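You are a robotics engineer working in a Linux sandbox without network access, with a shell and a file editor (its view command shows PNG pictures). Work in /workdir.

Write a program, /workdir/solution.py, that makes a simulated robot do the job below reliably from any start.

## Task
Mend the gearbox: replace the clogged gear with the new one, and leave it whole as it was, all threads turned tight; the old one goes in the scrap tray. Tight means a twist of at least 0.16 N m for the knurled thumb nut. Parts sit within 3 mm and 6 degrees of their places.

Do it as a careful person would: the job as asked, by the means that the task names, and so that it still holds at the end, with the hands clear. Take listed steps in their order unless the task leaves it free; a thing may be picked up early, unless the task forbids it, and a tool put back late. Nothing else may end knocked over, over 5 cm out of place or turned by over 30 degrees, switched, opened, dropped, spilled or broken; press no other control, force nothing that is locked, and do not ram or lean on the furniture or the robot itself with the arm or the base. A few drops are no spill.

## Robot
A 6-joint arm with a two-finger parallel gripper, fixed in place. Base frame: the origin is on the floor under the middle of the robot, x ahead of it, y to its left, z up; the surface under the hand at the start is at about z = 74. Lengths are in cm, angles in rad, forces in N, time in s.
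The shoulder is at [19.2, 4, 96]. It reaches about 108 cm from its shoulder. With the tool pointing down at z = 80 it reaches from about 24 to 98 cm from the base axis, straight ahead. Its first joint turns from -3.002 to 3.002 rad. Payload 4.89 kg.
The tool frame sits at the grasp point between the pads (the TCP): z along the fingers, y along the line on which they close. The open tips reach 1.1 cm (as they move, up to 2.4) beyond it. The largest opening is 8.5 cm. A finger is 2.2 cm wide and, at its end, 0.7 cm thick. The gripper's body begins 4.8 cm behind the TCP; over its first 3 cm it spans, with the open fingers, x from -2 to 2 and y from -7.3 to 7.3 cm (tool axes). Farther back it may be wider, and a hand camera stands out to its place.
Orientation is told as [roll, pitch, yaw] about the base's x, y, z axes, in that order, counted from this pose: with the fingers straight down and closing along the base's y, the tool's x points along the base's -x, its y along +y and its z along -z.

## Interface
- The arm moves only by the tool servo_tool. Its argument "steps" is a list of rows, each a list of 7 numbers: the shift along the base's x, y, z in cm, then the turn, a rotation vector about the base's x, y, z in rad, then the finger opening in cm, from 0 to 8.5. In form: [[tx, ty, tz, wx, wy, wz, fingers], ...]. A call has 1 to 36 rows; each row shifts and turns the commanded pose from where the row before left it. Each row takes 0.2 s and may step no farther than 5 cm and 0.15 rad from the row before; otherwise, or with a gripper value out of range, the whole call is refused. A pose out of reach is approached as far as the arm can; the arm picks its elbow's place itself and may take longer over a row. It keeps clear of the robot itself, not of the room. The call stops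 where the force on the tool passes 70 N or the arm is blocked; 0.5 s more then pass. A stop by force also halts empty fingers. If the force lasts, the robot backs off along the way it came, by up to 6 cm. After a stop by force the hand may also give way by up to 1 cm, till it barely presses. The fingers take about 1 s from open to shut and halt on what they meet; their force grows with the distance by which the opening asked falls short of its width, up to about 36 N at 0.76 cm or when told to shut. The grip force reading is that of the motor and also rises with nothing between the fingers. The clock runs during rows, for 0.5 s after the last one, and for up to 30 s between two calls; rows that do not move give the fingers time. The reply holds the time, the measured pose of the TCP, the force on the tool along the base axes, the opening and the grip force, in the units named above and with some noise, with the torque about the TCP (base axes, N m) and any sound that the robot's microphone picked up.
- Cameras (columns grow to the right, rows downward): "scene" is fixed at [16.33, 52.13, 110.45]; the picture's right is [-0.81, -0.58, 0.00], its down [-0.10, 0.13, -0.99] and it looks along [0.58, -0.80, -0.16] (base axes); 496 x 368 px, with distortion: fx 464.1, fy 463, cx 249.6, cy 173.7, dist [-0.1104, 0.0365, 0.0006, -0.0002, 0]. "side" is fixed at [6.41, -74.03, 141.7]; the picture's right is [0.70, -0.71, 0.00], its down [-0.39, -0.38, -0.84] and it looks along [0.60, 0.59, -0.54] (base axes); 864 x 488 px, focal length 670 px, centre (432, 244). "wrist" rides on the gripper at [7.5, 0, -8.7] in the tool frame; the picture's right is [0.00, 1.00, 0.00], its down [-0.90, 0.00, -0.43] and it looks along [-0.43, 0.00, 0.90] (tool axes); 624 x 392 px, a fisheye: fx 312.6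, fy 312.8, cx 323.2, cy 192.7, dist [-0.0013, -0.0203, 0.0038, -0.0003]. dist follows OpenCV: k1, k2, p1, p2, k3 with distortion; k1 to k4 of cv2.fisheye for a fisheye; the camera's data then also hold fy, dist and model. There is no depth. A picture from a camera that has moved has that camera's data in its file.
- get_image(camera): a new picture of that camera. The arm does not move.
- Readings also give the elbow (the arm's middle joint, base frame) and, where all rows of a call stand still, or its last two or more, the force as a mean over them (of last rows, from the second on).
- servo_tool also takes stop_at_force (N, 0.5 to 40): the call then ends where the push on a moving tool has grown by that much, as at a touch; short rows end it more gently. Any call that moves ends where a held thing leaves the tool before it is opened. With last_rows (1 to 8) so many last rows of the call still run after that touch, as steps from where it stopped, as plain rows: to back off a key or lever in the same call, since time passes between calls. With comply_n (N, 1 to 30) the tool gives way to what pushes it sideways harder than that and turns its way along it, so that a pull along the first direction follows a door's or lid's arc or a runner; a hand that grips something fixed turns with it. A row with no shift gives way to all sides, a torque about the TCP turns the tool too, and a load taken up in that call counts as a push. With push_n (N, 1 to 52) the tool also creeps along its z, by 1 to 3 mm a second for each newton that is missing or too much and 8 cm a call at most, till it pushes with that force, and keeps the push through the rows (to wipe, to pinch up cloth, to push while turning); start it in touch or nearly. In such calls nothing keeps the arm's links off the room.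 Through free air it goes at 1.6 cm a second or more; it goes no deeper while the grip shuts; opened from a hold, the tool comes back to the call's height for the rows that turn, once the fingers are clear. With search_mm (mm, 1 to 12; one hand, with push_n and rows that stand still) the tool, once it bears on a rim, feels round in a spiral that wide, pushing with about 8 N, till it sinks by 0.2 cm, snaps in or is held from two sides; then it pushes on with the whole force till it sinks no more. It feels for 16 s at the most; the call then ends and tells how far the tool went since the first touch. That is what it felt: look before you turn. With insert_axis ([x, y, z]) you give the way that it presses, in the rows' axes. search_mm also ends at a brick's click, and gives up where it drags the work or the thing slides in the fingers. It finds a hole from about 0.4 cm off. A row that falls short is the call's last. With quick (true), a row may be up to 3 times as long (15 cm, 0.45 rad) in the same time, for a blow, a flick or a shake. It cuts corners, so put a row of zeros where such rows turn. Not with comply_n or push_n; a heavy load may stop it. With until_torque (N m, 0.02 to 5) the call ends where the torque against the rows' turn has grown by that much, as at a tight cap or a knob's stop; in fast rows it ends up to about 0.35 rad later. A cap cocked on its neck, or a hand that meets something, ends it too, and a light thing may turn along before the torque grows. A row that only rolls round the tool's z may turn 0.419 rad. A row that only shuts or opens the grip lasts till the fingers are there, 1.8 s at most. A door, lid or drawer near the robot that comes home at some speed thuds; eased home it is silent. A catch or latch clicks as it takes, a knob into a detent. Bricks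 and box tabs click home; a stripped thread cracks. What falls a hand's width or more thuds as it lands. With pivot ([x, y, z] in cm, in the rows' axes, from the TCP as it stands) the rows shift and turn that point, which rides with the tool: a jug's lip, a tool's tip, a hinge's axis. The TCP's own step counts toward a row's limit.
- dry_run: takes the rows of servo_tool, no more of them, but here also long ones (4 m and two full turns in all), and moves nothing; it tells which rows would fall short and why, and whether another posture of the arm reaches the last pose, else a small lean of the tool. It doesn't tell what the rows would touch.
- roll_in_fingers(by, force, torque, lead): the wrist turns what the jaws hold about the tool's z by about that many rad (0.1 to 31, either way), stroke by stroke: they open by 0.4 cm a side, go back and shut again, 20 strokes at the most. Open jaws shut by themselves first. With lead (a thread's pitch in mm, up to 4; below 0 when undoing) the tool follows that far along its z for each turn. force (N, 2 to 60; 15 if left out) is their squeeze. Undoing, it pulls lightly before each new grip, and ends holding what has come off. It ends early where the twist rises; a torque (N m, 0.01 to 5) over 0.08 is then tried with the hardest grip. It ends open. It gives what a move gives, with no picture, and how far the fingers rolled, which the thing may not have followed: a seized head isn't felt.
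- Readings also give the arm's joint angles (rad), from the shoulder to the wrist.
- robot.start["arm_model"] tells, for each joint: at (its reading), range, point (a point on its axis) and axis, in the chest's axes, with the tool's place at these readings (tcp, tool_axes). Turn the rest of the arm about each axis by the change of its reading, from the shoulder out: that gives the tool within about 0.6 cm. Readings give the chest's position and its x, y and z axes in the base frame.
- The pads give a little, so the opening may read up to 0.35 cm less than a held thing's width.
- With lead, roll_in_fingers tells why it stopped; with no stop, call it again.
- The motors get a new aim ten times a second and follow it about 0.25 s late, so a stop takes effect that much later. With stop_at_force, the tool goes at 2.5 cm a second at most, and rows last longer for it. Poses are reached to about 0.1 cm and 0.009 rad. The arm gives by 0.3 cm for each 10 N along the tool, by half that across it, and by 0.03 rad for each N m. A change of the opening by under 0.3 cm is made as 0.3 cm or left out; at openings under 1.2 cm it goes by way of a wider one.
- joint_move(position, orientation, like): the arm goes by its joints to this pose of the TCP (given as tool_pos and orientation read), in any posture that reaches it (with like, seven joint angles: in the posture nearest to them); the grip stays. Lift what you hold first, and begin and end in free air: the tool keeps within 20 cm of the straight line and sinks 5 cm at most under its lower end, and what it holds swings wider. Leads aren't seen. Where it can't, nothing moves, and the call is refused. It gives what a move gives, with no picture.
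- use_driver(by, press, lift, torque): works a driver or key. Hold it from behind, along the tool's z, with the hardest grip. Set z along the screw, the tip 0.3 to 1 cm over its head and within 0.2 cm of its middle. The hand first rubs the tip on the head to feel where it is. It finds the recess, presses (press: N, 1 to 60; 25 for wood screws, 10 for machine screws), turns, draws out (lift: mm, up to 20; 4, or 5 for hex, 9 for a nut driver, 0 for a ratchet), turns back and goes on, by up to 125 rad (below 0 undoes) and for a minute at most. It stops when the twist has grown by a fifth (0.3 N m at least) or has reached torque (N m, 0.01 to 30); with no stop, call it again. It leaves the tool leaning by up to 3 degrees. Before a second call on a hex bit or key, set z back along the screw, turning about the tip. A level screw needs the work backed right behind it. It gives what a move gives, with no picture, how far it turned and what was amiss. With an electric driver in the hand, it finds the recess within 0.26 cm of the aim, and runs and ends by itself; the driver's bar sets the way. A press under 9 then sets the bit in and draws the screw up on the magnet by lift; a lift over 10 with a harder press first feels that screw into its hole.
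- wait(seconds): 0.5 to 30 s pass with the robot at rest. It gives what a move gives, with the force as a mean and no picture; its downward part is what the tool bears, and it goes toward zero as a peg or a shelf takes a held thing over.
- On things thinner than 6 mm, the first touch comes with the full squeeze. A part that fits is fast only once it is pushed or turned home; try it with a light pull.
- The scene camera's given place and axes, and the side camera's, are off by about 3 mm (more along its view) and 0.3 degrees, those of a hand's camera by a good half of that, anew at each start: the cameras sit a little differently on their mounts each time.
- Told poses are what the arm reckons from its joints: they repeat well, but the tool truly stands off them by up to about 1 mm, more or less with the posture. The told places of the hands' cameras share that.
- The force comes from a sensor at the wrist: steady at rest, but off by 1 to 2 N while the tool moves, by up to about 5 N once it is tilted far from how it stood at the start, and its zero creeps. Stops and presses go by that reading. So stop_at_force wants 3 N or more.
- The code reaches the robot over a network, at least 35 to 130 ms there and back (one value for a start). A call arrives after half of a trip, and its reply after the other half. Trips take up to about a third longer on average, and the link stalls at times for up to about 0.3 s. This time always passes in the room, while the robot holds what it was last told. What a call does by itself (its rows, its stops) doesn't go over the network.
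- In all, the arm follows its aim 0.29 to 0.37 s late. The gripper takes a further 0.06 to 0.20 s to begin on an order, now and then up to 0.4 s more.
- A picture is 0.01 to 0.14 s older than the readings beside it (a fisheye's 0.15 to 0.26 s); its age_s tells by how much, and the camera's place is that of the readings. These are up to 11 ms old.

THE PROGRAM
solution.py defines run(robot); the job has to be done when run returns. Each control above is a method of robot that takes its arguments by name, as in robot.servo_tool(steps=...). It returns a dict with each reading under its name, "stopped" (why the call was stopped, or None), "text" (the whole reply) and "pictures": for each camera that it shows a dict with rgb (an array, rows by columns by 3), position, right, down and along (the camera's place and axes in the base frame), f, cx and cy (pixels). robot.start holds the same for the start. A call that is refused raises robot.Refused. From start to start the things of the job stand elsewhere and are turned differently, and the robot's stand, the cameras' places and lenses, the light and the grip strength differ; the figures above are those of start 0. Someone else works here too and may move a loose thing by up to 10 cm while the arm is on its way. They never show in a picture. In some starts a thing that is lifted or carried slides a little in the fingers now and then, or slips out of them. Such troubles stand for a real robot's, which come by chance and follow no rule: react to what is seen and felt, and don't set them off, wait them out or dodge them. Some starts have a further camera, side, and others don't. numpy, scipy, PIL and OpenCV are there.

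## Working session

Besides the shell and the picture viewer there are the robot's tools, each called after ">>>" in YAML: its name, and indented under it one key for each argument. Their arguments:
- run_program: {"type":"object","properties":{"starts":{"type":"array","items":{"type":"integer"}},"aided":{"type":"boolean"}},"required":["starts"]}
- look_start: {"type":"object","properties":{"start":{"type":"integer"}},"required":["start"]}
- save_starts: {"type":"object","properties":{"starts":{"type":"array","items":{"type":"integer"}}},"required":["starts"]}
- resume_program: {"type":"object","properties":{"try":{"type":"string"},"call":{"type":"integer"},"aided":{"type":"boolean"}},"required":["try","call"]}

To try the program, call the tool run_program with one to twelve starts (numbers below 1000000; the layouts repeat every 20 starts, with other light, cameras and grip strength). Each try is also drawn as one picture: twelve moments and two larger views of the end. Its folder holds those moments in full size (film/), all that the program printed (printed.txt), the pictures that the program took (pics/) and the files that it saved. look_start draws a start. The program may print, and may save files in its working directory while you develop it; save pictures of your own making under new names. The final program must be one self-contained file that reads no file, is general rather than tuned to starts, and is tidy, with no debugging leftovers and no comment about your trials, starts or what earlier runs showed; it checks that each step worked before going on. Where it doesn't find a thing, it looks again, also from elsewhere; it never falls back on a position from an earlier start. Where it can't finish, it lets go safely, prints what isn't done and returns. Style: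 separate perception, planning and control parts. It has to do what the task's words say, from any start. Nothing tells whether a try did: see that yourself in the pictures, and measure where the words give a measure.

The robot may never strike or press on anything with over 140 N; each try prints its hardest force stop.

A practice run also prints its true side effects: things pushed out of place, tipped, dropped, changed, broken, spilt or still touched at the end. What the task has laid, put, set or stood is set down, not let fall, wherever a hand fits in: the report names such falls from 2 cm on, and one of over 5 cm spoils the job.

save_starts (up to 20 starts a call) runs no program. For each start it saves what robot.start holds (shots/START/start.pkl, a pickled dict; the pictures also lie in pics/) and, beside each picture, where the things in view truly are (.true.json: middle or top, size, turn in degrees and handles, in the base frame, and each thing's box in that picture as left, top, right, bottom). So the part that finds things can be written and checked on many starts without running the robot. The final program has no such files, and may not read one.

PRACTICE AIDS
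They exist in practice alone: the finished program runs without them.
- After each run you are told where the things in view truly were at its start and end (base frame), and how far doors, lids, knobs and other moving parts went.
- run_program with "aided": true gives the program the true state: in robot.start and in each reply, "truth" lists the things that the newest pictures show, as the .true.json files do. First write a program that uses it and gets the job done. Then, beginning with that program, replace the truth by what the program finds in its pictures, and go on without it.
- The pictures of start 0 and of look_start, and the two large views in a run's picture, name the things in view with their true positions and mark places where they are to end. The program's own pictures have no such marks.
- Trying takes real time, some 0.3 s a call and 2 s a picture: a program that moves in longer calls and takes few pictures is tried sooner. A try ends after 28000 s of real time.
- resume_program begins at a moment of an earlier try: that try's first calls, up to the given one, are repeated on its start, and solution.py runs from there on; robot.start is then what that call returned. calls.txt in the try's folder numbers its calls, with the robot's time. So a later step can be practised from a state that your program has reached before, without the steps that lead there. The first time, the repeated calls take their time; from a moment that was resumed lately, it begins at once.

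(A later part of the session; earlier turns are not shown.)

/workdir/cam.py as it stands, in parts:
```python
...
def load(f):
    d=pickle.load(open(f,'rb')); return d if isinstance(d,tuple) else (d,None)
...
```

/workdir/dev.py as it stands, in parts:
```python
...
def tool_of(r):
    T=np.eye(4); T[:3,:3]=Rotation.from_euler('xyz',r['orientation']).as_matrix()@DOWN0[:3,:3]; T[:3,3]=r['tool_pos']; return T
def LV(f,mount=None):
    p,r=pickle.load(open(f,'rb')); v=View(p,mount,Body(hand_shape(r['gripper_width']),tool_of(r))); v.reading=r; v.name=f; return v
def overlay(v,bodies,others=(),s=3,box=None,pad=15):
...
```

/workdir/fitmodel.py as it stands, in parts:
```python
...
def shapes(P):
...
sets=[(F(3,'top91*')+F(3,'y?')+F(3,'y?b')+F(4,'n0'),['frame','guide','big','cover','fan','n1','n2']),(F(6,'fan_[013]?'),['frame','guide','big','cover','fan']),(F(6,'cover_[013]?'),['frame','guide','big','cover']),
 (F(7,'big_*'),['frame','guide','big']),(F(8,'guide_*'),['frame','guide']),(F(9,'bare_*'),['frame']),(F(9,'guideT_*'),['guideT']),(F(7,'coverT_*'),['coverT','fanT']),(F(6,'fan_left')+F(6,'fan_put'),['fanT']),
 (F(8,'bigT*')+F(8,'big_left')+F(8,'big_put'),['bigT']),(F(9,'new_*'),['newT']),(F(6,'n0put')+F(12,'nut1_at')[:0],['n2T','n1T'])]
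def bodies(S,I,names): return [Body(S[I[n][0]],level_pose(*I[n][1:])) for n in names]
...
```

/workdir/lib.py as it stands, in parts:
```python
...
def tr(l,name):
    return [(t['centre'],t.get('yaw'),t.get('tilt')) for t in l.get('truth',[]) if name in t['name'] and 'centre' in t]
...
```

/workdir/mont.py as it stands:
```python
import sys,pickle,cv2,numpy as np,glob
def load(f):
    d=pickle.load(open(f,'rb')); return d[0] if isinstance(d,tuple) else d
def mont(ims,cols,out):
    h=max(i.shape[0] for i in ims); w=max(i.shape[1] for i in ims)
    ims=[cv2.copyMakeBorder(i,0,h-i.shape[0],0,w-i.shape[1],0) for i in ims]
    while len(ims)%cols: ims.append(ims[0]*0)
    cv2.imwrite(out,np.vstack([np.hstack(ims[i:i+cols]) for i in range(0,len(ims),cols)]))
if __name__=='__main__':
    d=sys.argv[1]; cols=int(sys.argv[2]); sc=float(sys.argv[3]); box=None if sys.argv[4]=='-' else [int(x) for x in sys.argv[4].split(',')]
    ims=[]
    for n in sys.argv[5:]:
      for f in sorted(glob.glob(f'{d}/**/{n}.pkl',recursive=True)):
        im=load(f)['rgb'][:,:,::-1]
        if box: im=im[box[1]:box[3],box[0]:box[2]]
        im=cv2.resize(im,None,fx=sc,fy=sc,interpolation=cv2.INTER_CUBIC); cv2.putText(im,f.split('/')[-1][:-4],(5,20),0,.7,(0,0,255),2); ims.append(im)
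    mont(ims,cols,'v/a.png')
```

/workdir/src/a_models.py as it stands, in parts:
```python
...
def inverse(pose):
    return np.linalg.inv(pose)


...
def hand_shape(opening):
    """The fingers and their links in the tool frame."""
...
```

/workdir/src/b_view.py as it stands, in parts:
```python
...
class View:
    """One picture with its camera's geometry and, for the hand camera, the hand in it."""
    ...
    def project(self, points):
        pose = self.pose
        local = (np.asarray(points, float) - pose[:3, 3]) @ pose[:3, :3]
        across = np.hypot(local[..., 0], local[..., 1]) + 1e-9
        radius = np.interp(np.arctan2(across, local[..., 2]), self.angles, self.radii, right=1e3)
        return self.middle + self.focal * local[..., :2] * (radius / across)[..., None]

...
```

View /workdir/start0/pics/000_wrist.png

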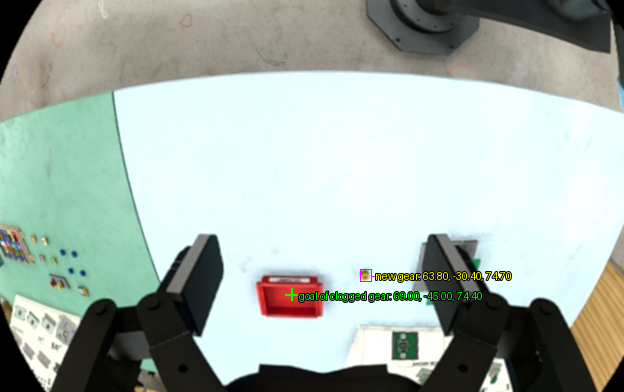

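View /workdir/start0/pics/000_scene.png

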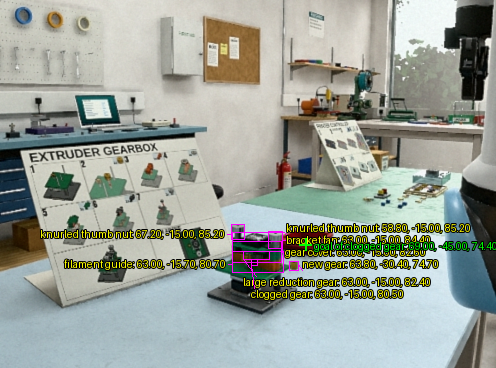

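```bash
cd /workdir && python3 - <<'E'
import re
s=open('dev.py').read()
s=s.replace("""    p,r=pickle.load(open(f,'rb')); v=View(p,mount,Body(hand_shape(r['gripper_width']),tool_of(r))); v.reading=r; v.name=f; return v""",
"""    p,r=pickle.load(open(f,'rb')); v=View(p,mount)
    n=os.path.basename(f)[:-4]
    if w is None:
        w=r.get('gripper_width',8.5)
        for pat,ww in [('n0put',4),('n0held',2.35),('n0low',2.35),('fan_put',5.5),('fan_left',5.5),('fan_at',5.5),('fan_',None),('big_put',3),('big_left',3),('big_at',3),('bigT',3),('cover_put',6.5),('cover_left',6.5),('cover_at',6.5)]:
            if n.startswith(pat) and ww: w=ww;break
        if n=='n0': w=4
    v.hand=Body(hand_shape(w),v.told@inverse(CAM)); v.reading=r; v.name=f; return v""").replace("def LV(f,mount=None):","CAM=np.eye(4); CAM[:3]=np.array([[0,1,0],[-.9023,0,-.4311],[-.4311,0,.9023],[7.5,0,-8.7]]).T\ndef LV(f,mount=None,w=None):")
open('dev.py','w').write(s)
E
ls runs/007_start0 runs/008_start0 runs/009_start0 | tr '\n' ' '; time python3 fitmodel.py
```

```text
runs/007_start0: big_0a.pkl big_0b.pkl big_1a.pkl big_1b.pkl big_2a.pkl big_2b.pkl big_top.pkl calls.txt coverT_0a.pkl coverT_0b.pkl coverT_1a.pkl coverT_1b.pkl coverT_2a.pkl coverT_2b.pkl coverT_top.pkl cover_at.pkl cover_grip.pkl cover_held.pkl cover_left.pkl cover_low.pkl cover_put.pkl film film.png pics printed.txt solution.py  runs/008_start0: bigT_top.pkl big_at.pkl big_grip.pkl big_held.pkl big_left.pkl big_low.pkl big_put.pkl calls.txt film film.png guide_0a.pkl guide_0b.pkl guide_1a.pkl guide_1b.pkl guide_2a.pkl guide_2b.pkl guide_top.pkl pics printed.txt solution.py  runs/009_start0: bare_0a.pkl bare_0b.pkl bare_1a.pkl bare_1b.pkl bare_2a.pkl bare_2b.pkl bare_top.pkl calls.txt film film.png guideT_0a.pkl guideT_0b.pkl guideT_1a.pkl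 guideT_1b.pkl guideT_2a.pkl guideT_2b.pkl guideT_top.pkl guide_at.pkl guide_grip.pkl guide_held.pkl guide_left.pkl guide_low.pkl guide_put.pkl new_0a.pkl new_0b.pkl new_1a.pkl new_1b.pkl new_2a.pkl new_2b.pkl new_top.pkl old_0a.pkl old_0b.pkl old_1a.pkl old_1b.pkl old_2a.pkl old_2b.pkl old_at.pkl old_grip.pkl old_held.pkl old_left.pkl old_low.pkl old_put.pkl old_top.pkl pics printed.txt solution.py 0 28524 med 1.1953730468530914 0.47476373094525 inl 0.7532604122843921
1 29177 med 0.4446978839933742 0.3625767632219119 inl 0.8258902560235802
2 29306 med 0.3602025984070043 0.3456813333498653 inl 0.8533064901385382
3 29243 med 0.3464024266538065 0.3451746080602315 inl 0.862394419177239
{'bx': 6.081, 'by0': -4.888, 'by1': 6.904, 'bz': 1.202, 'px': 5.326, 'py0': -3.331, 'py1': 5.547, 'pz0': 5.581, 'sr': 0.243, 'st': 10.645, 'gr': 0.876, 'gh': 1.447, 'gb': 0.266, 'ux0': 1.169, 'ux1': 4.651, 'uy': 1.371, 'uh': 1.775, 'ue': 0.771, 'ur': 1.38, 'uax': 1.138, 'uay': -2.875, 'uat': 1.548, 'ub': 0.283, 'ubc': 0.333, 'wr': 0.9, 'wh': 1.767, 'wb': 0.27, 'wd': 0.6, 'cx': 3.561, 'cy': 2.666, 'ct': 1.996, 'ch': 2.157, 'cp0': 3.763, 'cp1': 4.649, 'cpy': 1.357, 'ce': 0.773, 'cb': 0.288, 'fx': 1.979, 'fy': 1.99, 'fh': 1.382, 'fs': 0.268, 'fsy': 1.077, 'fe': 1.076, 'fb': 0.274, 'nr': 1.201, 'n0': 1.415, 'nh': 2.49, 'ns': 0.42, 'nb': 0.256}
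{'frame': [63.019, -14.948, 74.0, -0.0], 'guide': [63.016, -14.946, 79.8, -0.0], 'big': [63.006, -14.919, 81.55, 0.0], 'cover': [63.02, -14.939, 81.55, -0.0], 'fan': [63.021, -14.934, 83.7, -0.001], 'n1': [58.824, -14.941, 84.0, -0.001], 'n2': [67.206, -14.94, 84.0, -0.001], 'guideT': [62.993, 1.972, 74.0, -0.002], 'coverT': [48.027, -1.049, 74.0, 0.001], 'fanT': [48.028, -11.886, 74.0, -0.004], 'bigT': [48.084, 7.983, 74.0, 0.0], 'newT': [63.889, -30.528, 74.0, 0.001], 'n2T': [47.997, -22.038, 74.0, -0.0], 'n1T': [48.01, -28.0, 74.0, 0.0]}
[ 0.0017 -0.036  -0.2775 -0.0091  0.0018  0.0019] 0.13012386707819015
real	0m12.029s
user	0m12.376s
sys	0m0.700s
```

```bash
cd /workdir && python3 fitmodel.py && cat > o3.py <<'E'
from fitmodel import *
S=shapes(P); ims=[]
import sys
sel=[(0,0),(1,0),(1,2),(2,0),(3,0),(4,2),(5,0),(5,3),(6,0),(7,0),(9,0),(10,0)]
for a,b in sel:
    vs,names=sets[a]; v=vs[b]; im=overlay(v,bodies(S,I,names),s=3); 
    sc=min(640/im.shape[1],520/im.shape[0]); im=cv2.resize(im,None,fx=sc,fy=sc); cv2.putText(im,os.path.basename(v.name),(5,20),0,.6,(0,0,255),2); ims.append(im)
mont(ims[:6],3,'v/a.png'); mont(ims[6:],3,'v/b.png')
E
python3 o3.py
```

```text
0 29235 med 0.35022065554114656 0.3689983613617023 inl 0.8598939627159227
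1 28690 med 0.360175125226198 0.3189420444217605 inl 0.8946322760543743
2 28588 med 0.3111087319976836 0.3069729624875517 inl 0.9009374562753603
3 28544 med 0.3067796894887792 0.30597332206310635 inl 0.9001891816143498
{'bx': 6.12, 'by0': -4.927, 'by1': 6.936, 'bz': 1.062, 'px': 5.317, 'py0': -3.316, 'py1': 5.524, 'pz0': 5.036, 'sr': 0.243, 'st': 10.61, 'gr': 0.885, 'gh': 1.406, 'gb': 0.269, 'ux0': 1.172, 'ux1': 4.658, 'uy': 1.379, 'uh': 1.73, 'ue': 0.783, 'ur': 1.39, 'uax': 1.137, 'uay': -2.869, 'uat': 1.468, 'ub': 0.287, 'ubc': 0.333, 'wr': 0.9, 'wh': 1.735, 'wb': 0.274, 'wd': 0.6, 'cx': 3.571, 'cy': 2.671, 'ct': 1.856, 'ch': 2.12, 'cp0': 3.738, 'cp1': 4.658, 'cpy': 1.362, 'ce': 0.785, 'cb': 0.291, 'fx': 1.985, 'fy': 1.994, 'fh': 1.347, 'fs': 0.222, 'fsy': 1.088, 'fe': 1.089, 'fb': 0.266, 'nr': 1.202, 'n0': 1.382, 'nh': 2.458, 'ns': 0.216, 'nb': 0.258}
{'frame': [63.02, -14.945, 74.0, -0.0], 'guide': [63.015, -14.945, 79.8, 0.0], 'big': [63.007, -14.92, 81.55, 0.0], 'cover': [63.018, -14.938, 81.55, -0.0], 'fan': [63.02, -14.934, 83.7, -0.001], 'n1': [58.82, -14.942, 84.0, -0.002], 'n2': [67.208, -14.94, 84.0, -0.002], 'guideT': [62.994, 1.973, 74.0, -0.001], 'coverT': [48.026, -1.046, 74.0, 0.001], 'fanT': [48.021, -11.89, 74.0, -0.004], 'bigT': [48.081, 7.984, 74.0, 0.0], 'newT': [63.888, -30.528, 74.0, 0.002], 'n2T': [48.0, -22.036, 74.0, -0.0], 'n1T': [48.009, -28.008, 74.0, -0.0]}
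[ 0.0083 -0.0249 -0.2692 -0.0071  0.0014  0.0019] 0.1802406729385925
```

View /workdir/v/a.png

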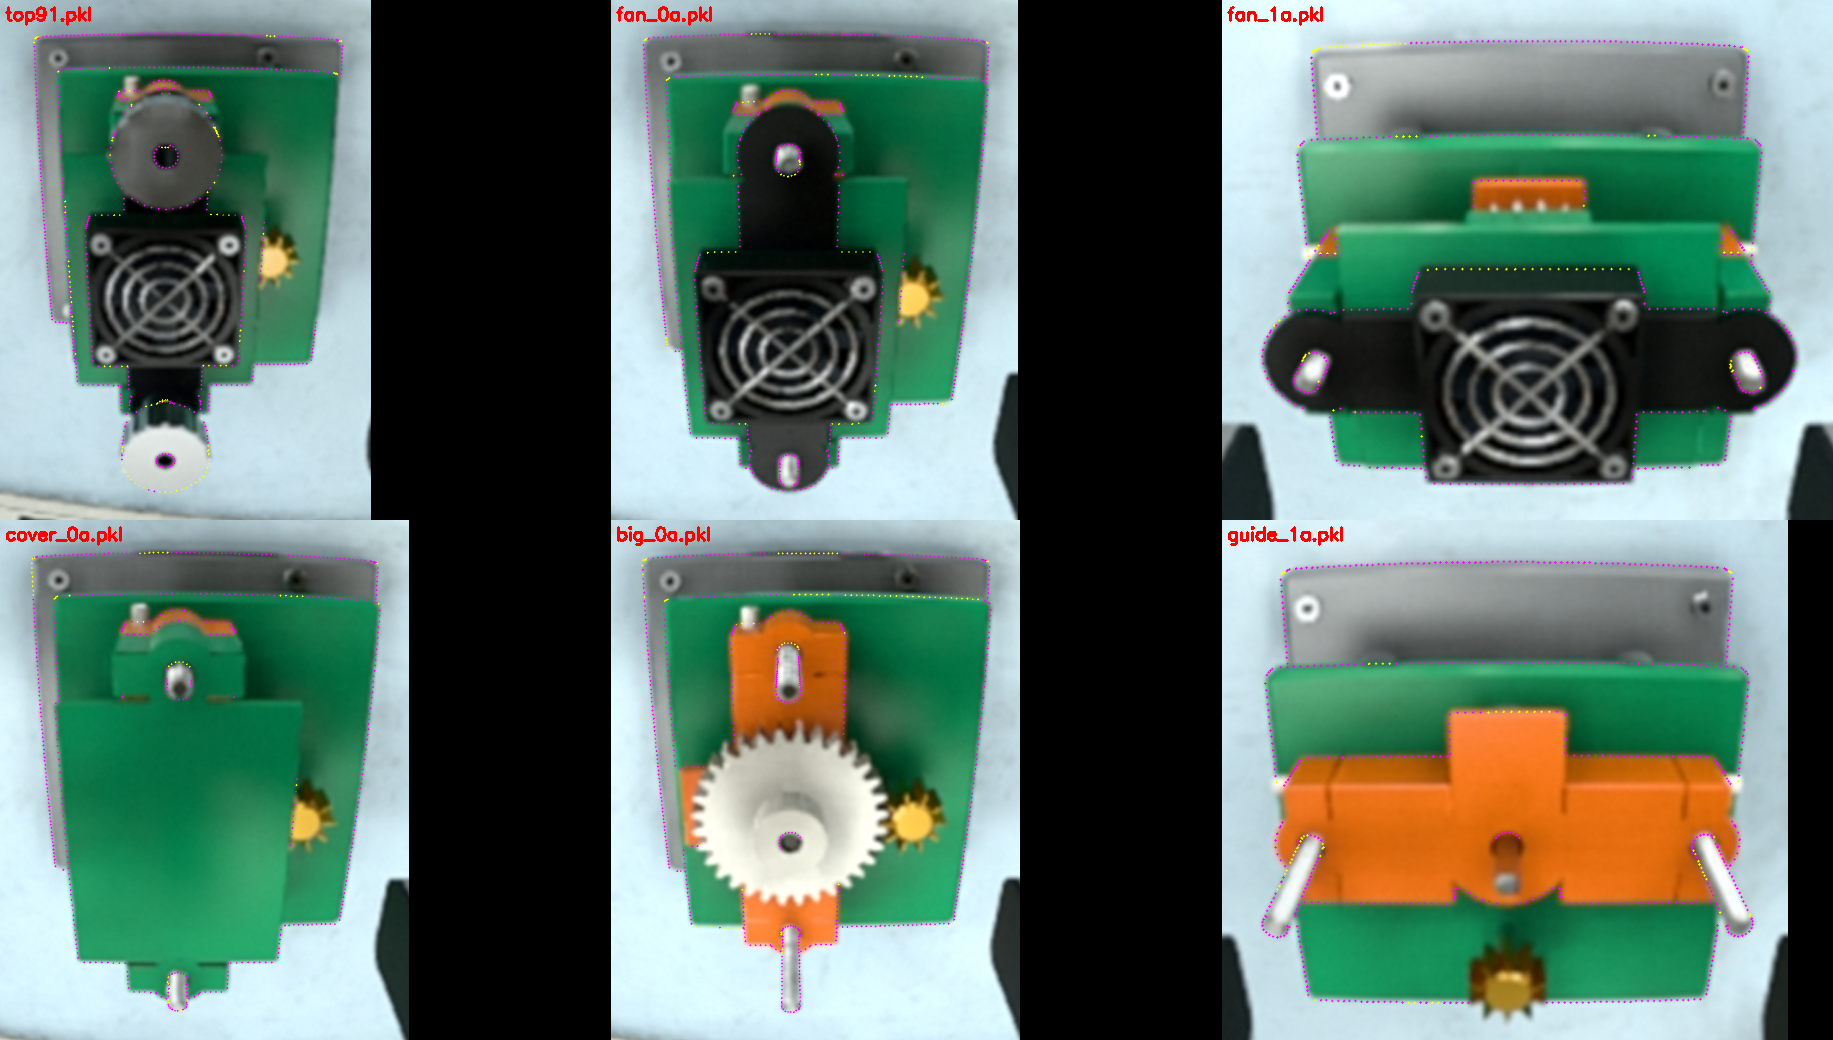

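View /workdir/v/b.png

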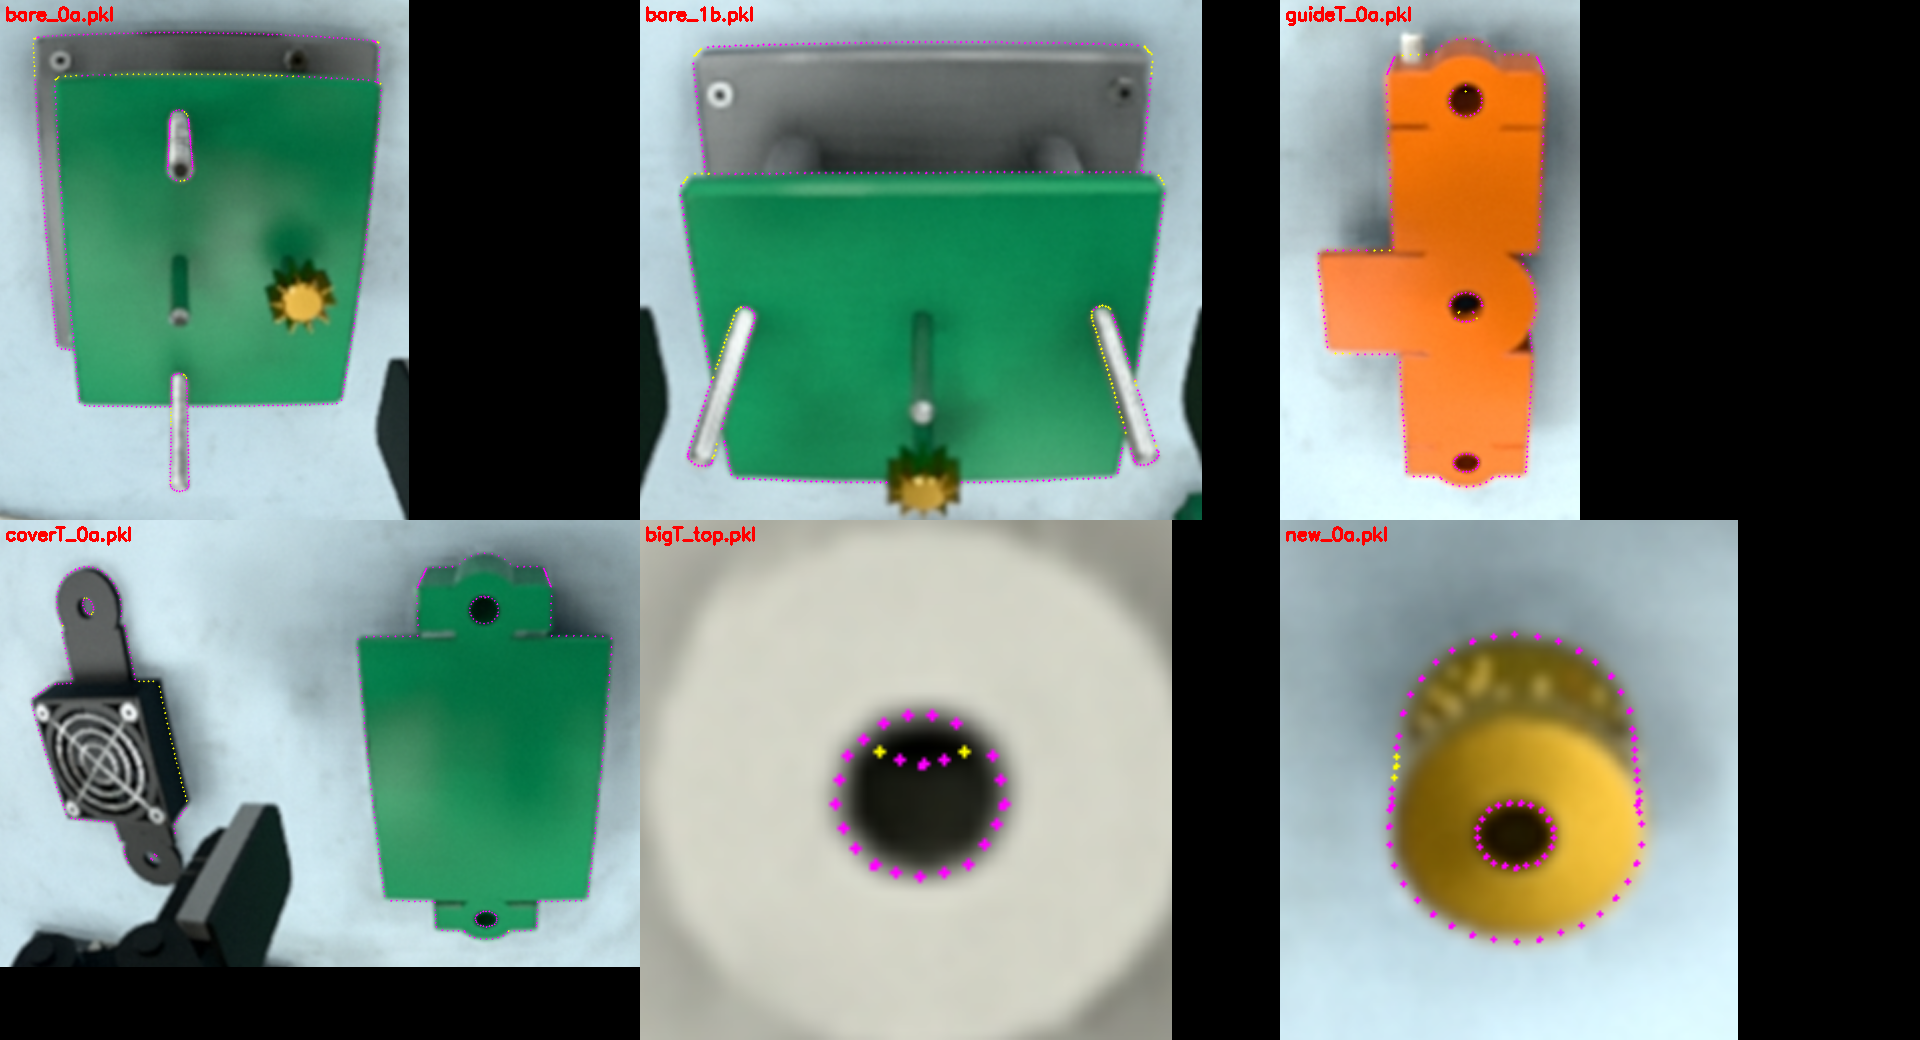

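```bash
cd /workdir && ls runs/010_start0 runs/012_start0 runs/005_start0 | tr '\n' ' '; cat > o4.py <<'E'
from dev import *
import json
ims=[]
def crop(v,P,r,s):
    c=v.project(np.array(P,float)).astype(int); im=v.rgb[max(0,c[1]-r):c[1]+r,max(0,c[0]-r):c[0]+r,::-1].astype(np.uint8)
    return cv2.resize(im,None,fx=s,fy=s,interpolation=cv2.INTER_CUBIC)
for f,P in [('006_start0/n0put',(48,-28,75.3)),('006_start0/n0put',(48,-22,75.3)),('006_start0/fan_left',(48,-22,75.3)),('012_start0/nut0_at',(48,-22,75.3)),('012_start0/nut0_over',(67.2,-15,87)),('012_start0/nut1_over',(58.8,-15,87)),('009_start0/new_2a',(69,-45,75)),('009_start0/new_0a',(69,-45,75))]:
    v=LV(f'runs/{f}.pkl'); ims.append(crop(v,P,50 if P[1]>-40 else 100,4.5 if P[1]>-40 else 2.25))
mont(ims,4,'v/a.png')
E
python3 o4.py; python3 - <<'E'
import json,glob
for i in range(20):
    T={}
    for f in glob.glob(f'/workdir/shots/{i}/pics/*.true.json'):
        for t in json.load(open(f))['things']: T[t['name']]=t
    g=T.get('gear cover',{}).get('centre'); n=T.get('new gear',{}).get('centre'); tr=T.get('scrap tray',{})
    import pickle; s=pickle.load(open(f'/workdir/shots/{i}/start.pkl','rb'))
    print(i,g,T.get('gear cover',{}).get('yaw'),n,tr.get('top'),tr.get('yaw'),s['tool_pos'],list(s['pictures']),s['chest position'])
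E
```

```text
runs/005_start0: calls.txt end.pkl film film.png n0_0.pkl n0_1.pkl n0_2.pkl n0_3.pkl n0_4.pkl n0_5.pkl n0_6.pkl n0_up.pkl n0held.pkl n0left.pkl n0low.pkl n0put.pkl n1_0.pkl n1_1.pkl n1_up.pkl n1held.pkl n1left.pkl n1low.pkl n1put.pkl pics printed.txt solution.py  runs/010_start0: calls.txt film film.png guide_at.pkl guide_grip.pkl guide_left.pkl guide_over.pkl guide_seat.pkl new_at.pkl new_grip.pkl new_held.pkl new_left.pkl new_over.pkl new_seat.pkl pics printed.txt solution.py  runs/012_start0: calls.txt cover_at.pkl cover_grip.pkl cover_left.pkl cover_over.pkl fan_at.pkl fan_grip.pkl fan_left.pkl fan_over.pkl film film.png nut0_at.pkl nut0_end.pkl nut0_over.pkl nut0_touch.pkl nut1_at.pkl nut1_end.pkl nut1_over.pkl nut1_touch.pkl pics printed.txt solution.py 0 [63.0, -15.0, 82.6] -90.0 [63.8, -30.4, 74.7] [69.0, -45.0, 74.4] -90.0 [31.79, -38.55, 111.6] ['scene', 'wrist', 'side'] [-0.0, -0.01, 96.01]
1 [58.0, -10.0, 82.6] -90.0 [66.8, -17.1, 74.7] [64.0, -40.0, 74.4] -90.0 [25.79, -40.62, 103.99] ['scene', 'wrist', 'side'] [0.01, 0.0, 96.0]
2 [63.0, -10.0, 82.6] -90.0 [79.8, -3.4, 74.7] None -90.0 [55.85, -32.72, 111.36] ['scene', 'wrist', 'side'] [-0.01, -0.01, 95.98]
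3 [53.0, -20.0, 82.6] -90.0 [62.0, -40.8, 74.7] [59.0, -50.0, 74.4] -90.0 [27.59, -48.02, 113.52] ['scene', 'wrist', 'side'] [0.01, 0.02, 95.99]
4 [68.0, -25.0, 82.6] -90.0 [65.8, -13.9, 74.7] [74.0, -55.0, 74.4] -90.0 [36.74, -52.26, 108.57] ['scene', 'wrist', 'side'] [-0.01, 0.01, 96.01]
5 [63.0, -15.0, 82.6] -90.0 [61.5, -27.2, 74.7] None -90.0 [51.66, -36.99, 108.89] ['scene', 'wrist', 'side'] [-0.0, -0.0, 96.02]
6 [58.0, -10.0, 82.6] -90.0 [55.5, -0.1, 74.7] [64.0, -40.0, 74.4] -90.0 [37.3, 23.22, 106.94] ['scene', 'wrist', 'side'] [0.01, -0.01, 96.0]
7 [73.0, -5.0, 82.6] -90.0 [69.7, -16.3, 74.7] [79.0, -35.0, 74.4] -90.0 [54.53, 12.86, 105.35] ['scene', 'wrist', 'side'] [0.0, 0.01, 96.02]
8 [63.0, -5.0, 82.6] -90.0 [56.9, 8.2, 74.7] [69.0, -35.0, 74.4] -90.0 [49.57, 33.17, 108.16] ['scene', 'wrist', 'side'] [0.02, -0.0, 96.0]
9 [63.0, -15.0, 82.6] -90.0 [45.0, -9.5, 74.7] [69.0, -45.0, 74.4] -90.0 [58.44, 0.21, 104.81] ['scene', 'wrist', 'side'] [0.01, 0.0, 96.0]
10 [73.0, -15.0, 82.6] -90.0 [83.9, -23.7, 74.7] [79.0, -45.0, 74.4] -90.0 [46.49, 25.34, 109.35] ['scene', 'wrist', 'side'] [0.01, -0.01, 96.01]
11 [58.0, -20.0, 82.6] -90.0 [52.4, -34.7, 74.7] [64.0, -50.0, 74.4] -90.0 [51.24, 12.15, 112.99] ['scene', 'wrist', 'side'] [-0.0, 0.0, 96.0]
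12 [68.0, -25.0, 82.6] -90.0 [74.3, -33.7, 74.7] [74.0, -55.0, 74.4] -90.0 [55.8, 0.49, 105.09] ['scene', 'wrist', 'side'] [-0.01, 0.0, 96.0]
13 [68.0, -5.0, 82.6] -90.0 [75.2, -14.2, 74.7] [74.0, -35.0, 74.4] -90.0 [61.97, 14.26, 107.32] ['scene', 'wrist', 'side'] [0.02, 0.0, 96.01]
14 [68.0, -15.0, 82.6] -90.0 [74.0, -28.2, 74.7] [74.0, -45.0, 74.4] -90.0 [61.01, 8.46, 114.13] ['scene', 'wrist', 'side'] [-0.0, -0.0, 95.99]
15 [63.0, -10.0, 82.6] -90.0 [53.5, -18.3, 74.7] [69.0, -40.0, 74.4] -90.0 [53.17, 17.77, 113.66] ['scene', 'wrist', 'side'] [0.0, 0.01, 96.0]
16 [63.0, -10.0, 82.6] -90.0 [50.4, -9.3, 74.7] [69.0, -40.0, 74.4] -90.0 [56.09, 0.02, 114.47] ['scene', 'wrist', 'side'] [-0.0, 0.01, 95.99]
17 [73.0, -15.0, 82.6] -90.0 [68.6, -26.6, 74.7] [79.0, -45.0, 74.4] -90.0 [49.29, -37.93, 113.45] ['scene', 'wrist', 'side'] [0.01, 0.01, 95.99]
18 [63.0, -10.0, 82.6] -90.0 [46.9, -11.5, 74.7] [69.0, -40.0, 74.4] -90.0 [41.6, 25.39, 105.39] ['scene', 'wrist', 'side'] [-0.0, 0.01, 96.0]
19 [63.0, -10.0, 82.6] -90.0 [52.2, -17.1, 74.7] [69.0, -40.0, 74.4] -90.0 [37.64, -31.42, 112.69] ['scene', 'wrist', 'side'] [-0.0, 0.0, 96.0]
```

View /workdir/v/a.png

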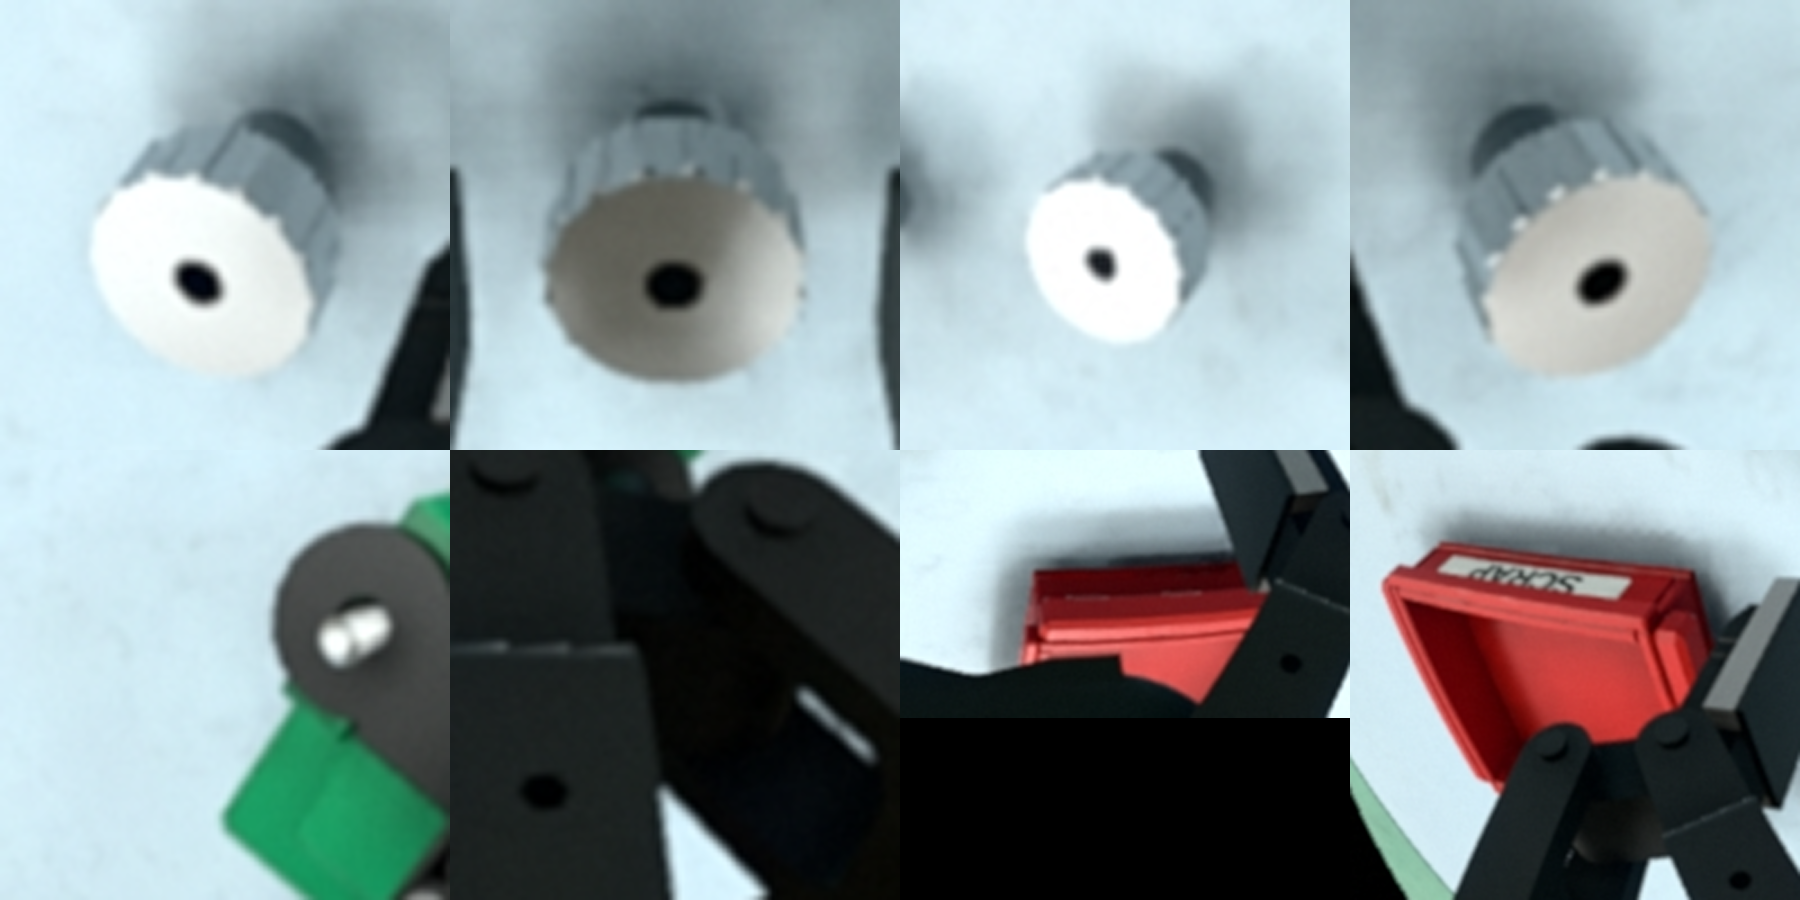

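```bash
cd /workdir && cat > o5.py <<'E'
from dev import *
ims=[]
for i in range(20):
    s=pickle.load(open(f'shots/{i}/start.pkl','rb')); v=View(s['pictures']['wrist']); im=v.rgb.astype(np.uint8)
    ims.append(cv2.resize(im[:,:,::-1],None,fx=.62,fy=.62,interpolation=cv2.INTER_AREA))
    px=v.rgb.reshape(-1,3); m=(px[:,2]>px[:,0]+8)&(px.sum(1)>400); print(i,np.median(px[m],0),np.percentile(px[m],90,axis=0),m.mean().round(2), 'noise',np.median(np.abs(v.rgb-cv2.GaussianBlur(v.rgb,(0,0),1)).reshape(-1,3)[m]).round(2))
mont(ims,5,'v/a.png')
E
python3 o5.py
```

```text
0 [235. 255. 255.] [242. 255. 255.] 0.53 noise 0.35
1 [178. 198. 210.] [198. 219. 231.] 0.54 noise 1.13
2 [165. 183. 195.] [176. 194. 206.] 0.53 noise 0.78
3 [195. 210. 205.] [201. 216. 211.] 0.04 noise 1.02
4 [167. 182. 195.] [179. 193. 206.] 0.47 noise 0.64
5 [165. 187. 204.] [174. 196. 213.] 0.55 noise 0.48
6 [165. 169. 175.] [180. 183. 189.] 0.11 noise 1.07
7 [195. 211. 215.] [204. 220. 224.] 0.66 noise 1.1
8 [172. 194. 215.] [182. 205. 227.] 0.54 noise 0.95
9 [193. 203. 203.] [213. 223. 223.] 0.32 noise 0.6
10 [163. 179. 187.] [172. 187. 196.] 0.45 noise 0.47
11 [188. 196. 199.] [195. 202. 205.] 0.14 noise 1.27
12 [215. 236. 249.] [230. 251. 255.] 0.61 noise 0.62
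13 [196. 210. 221.] [209. 222. 232.] 0.58 noise 0.77
14 [195. 217. 234.] [209. 231. 249.] 0.55 noise 0.78
15 [132. 166. 141.] [139. 171. 148.] 0.0 noise 0.72
16 [192. 208. 220.] [202. 219. 231.] 0.58 noise 0.6
17 [122. 164. 131.] [128.     170.     138.3999] 0.01 noise 0.68
18 [226. 241. 252.] [236. 250. 255.] 0.59 noise 0.95
19 [210. 230. 235.] [221. 239. 244.] 0.63 noise 0.54
```

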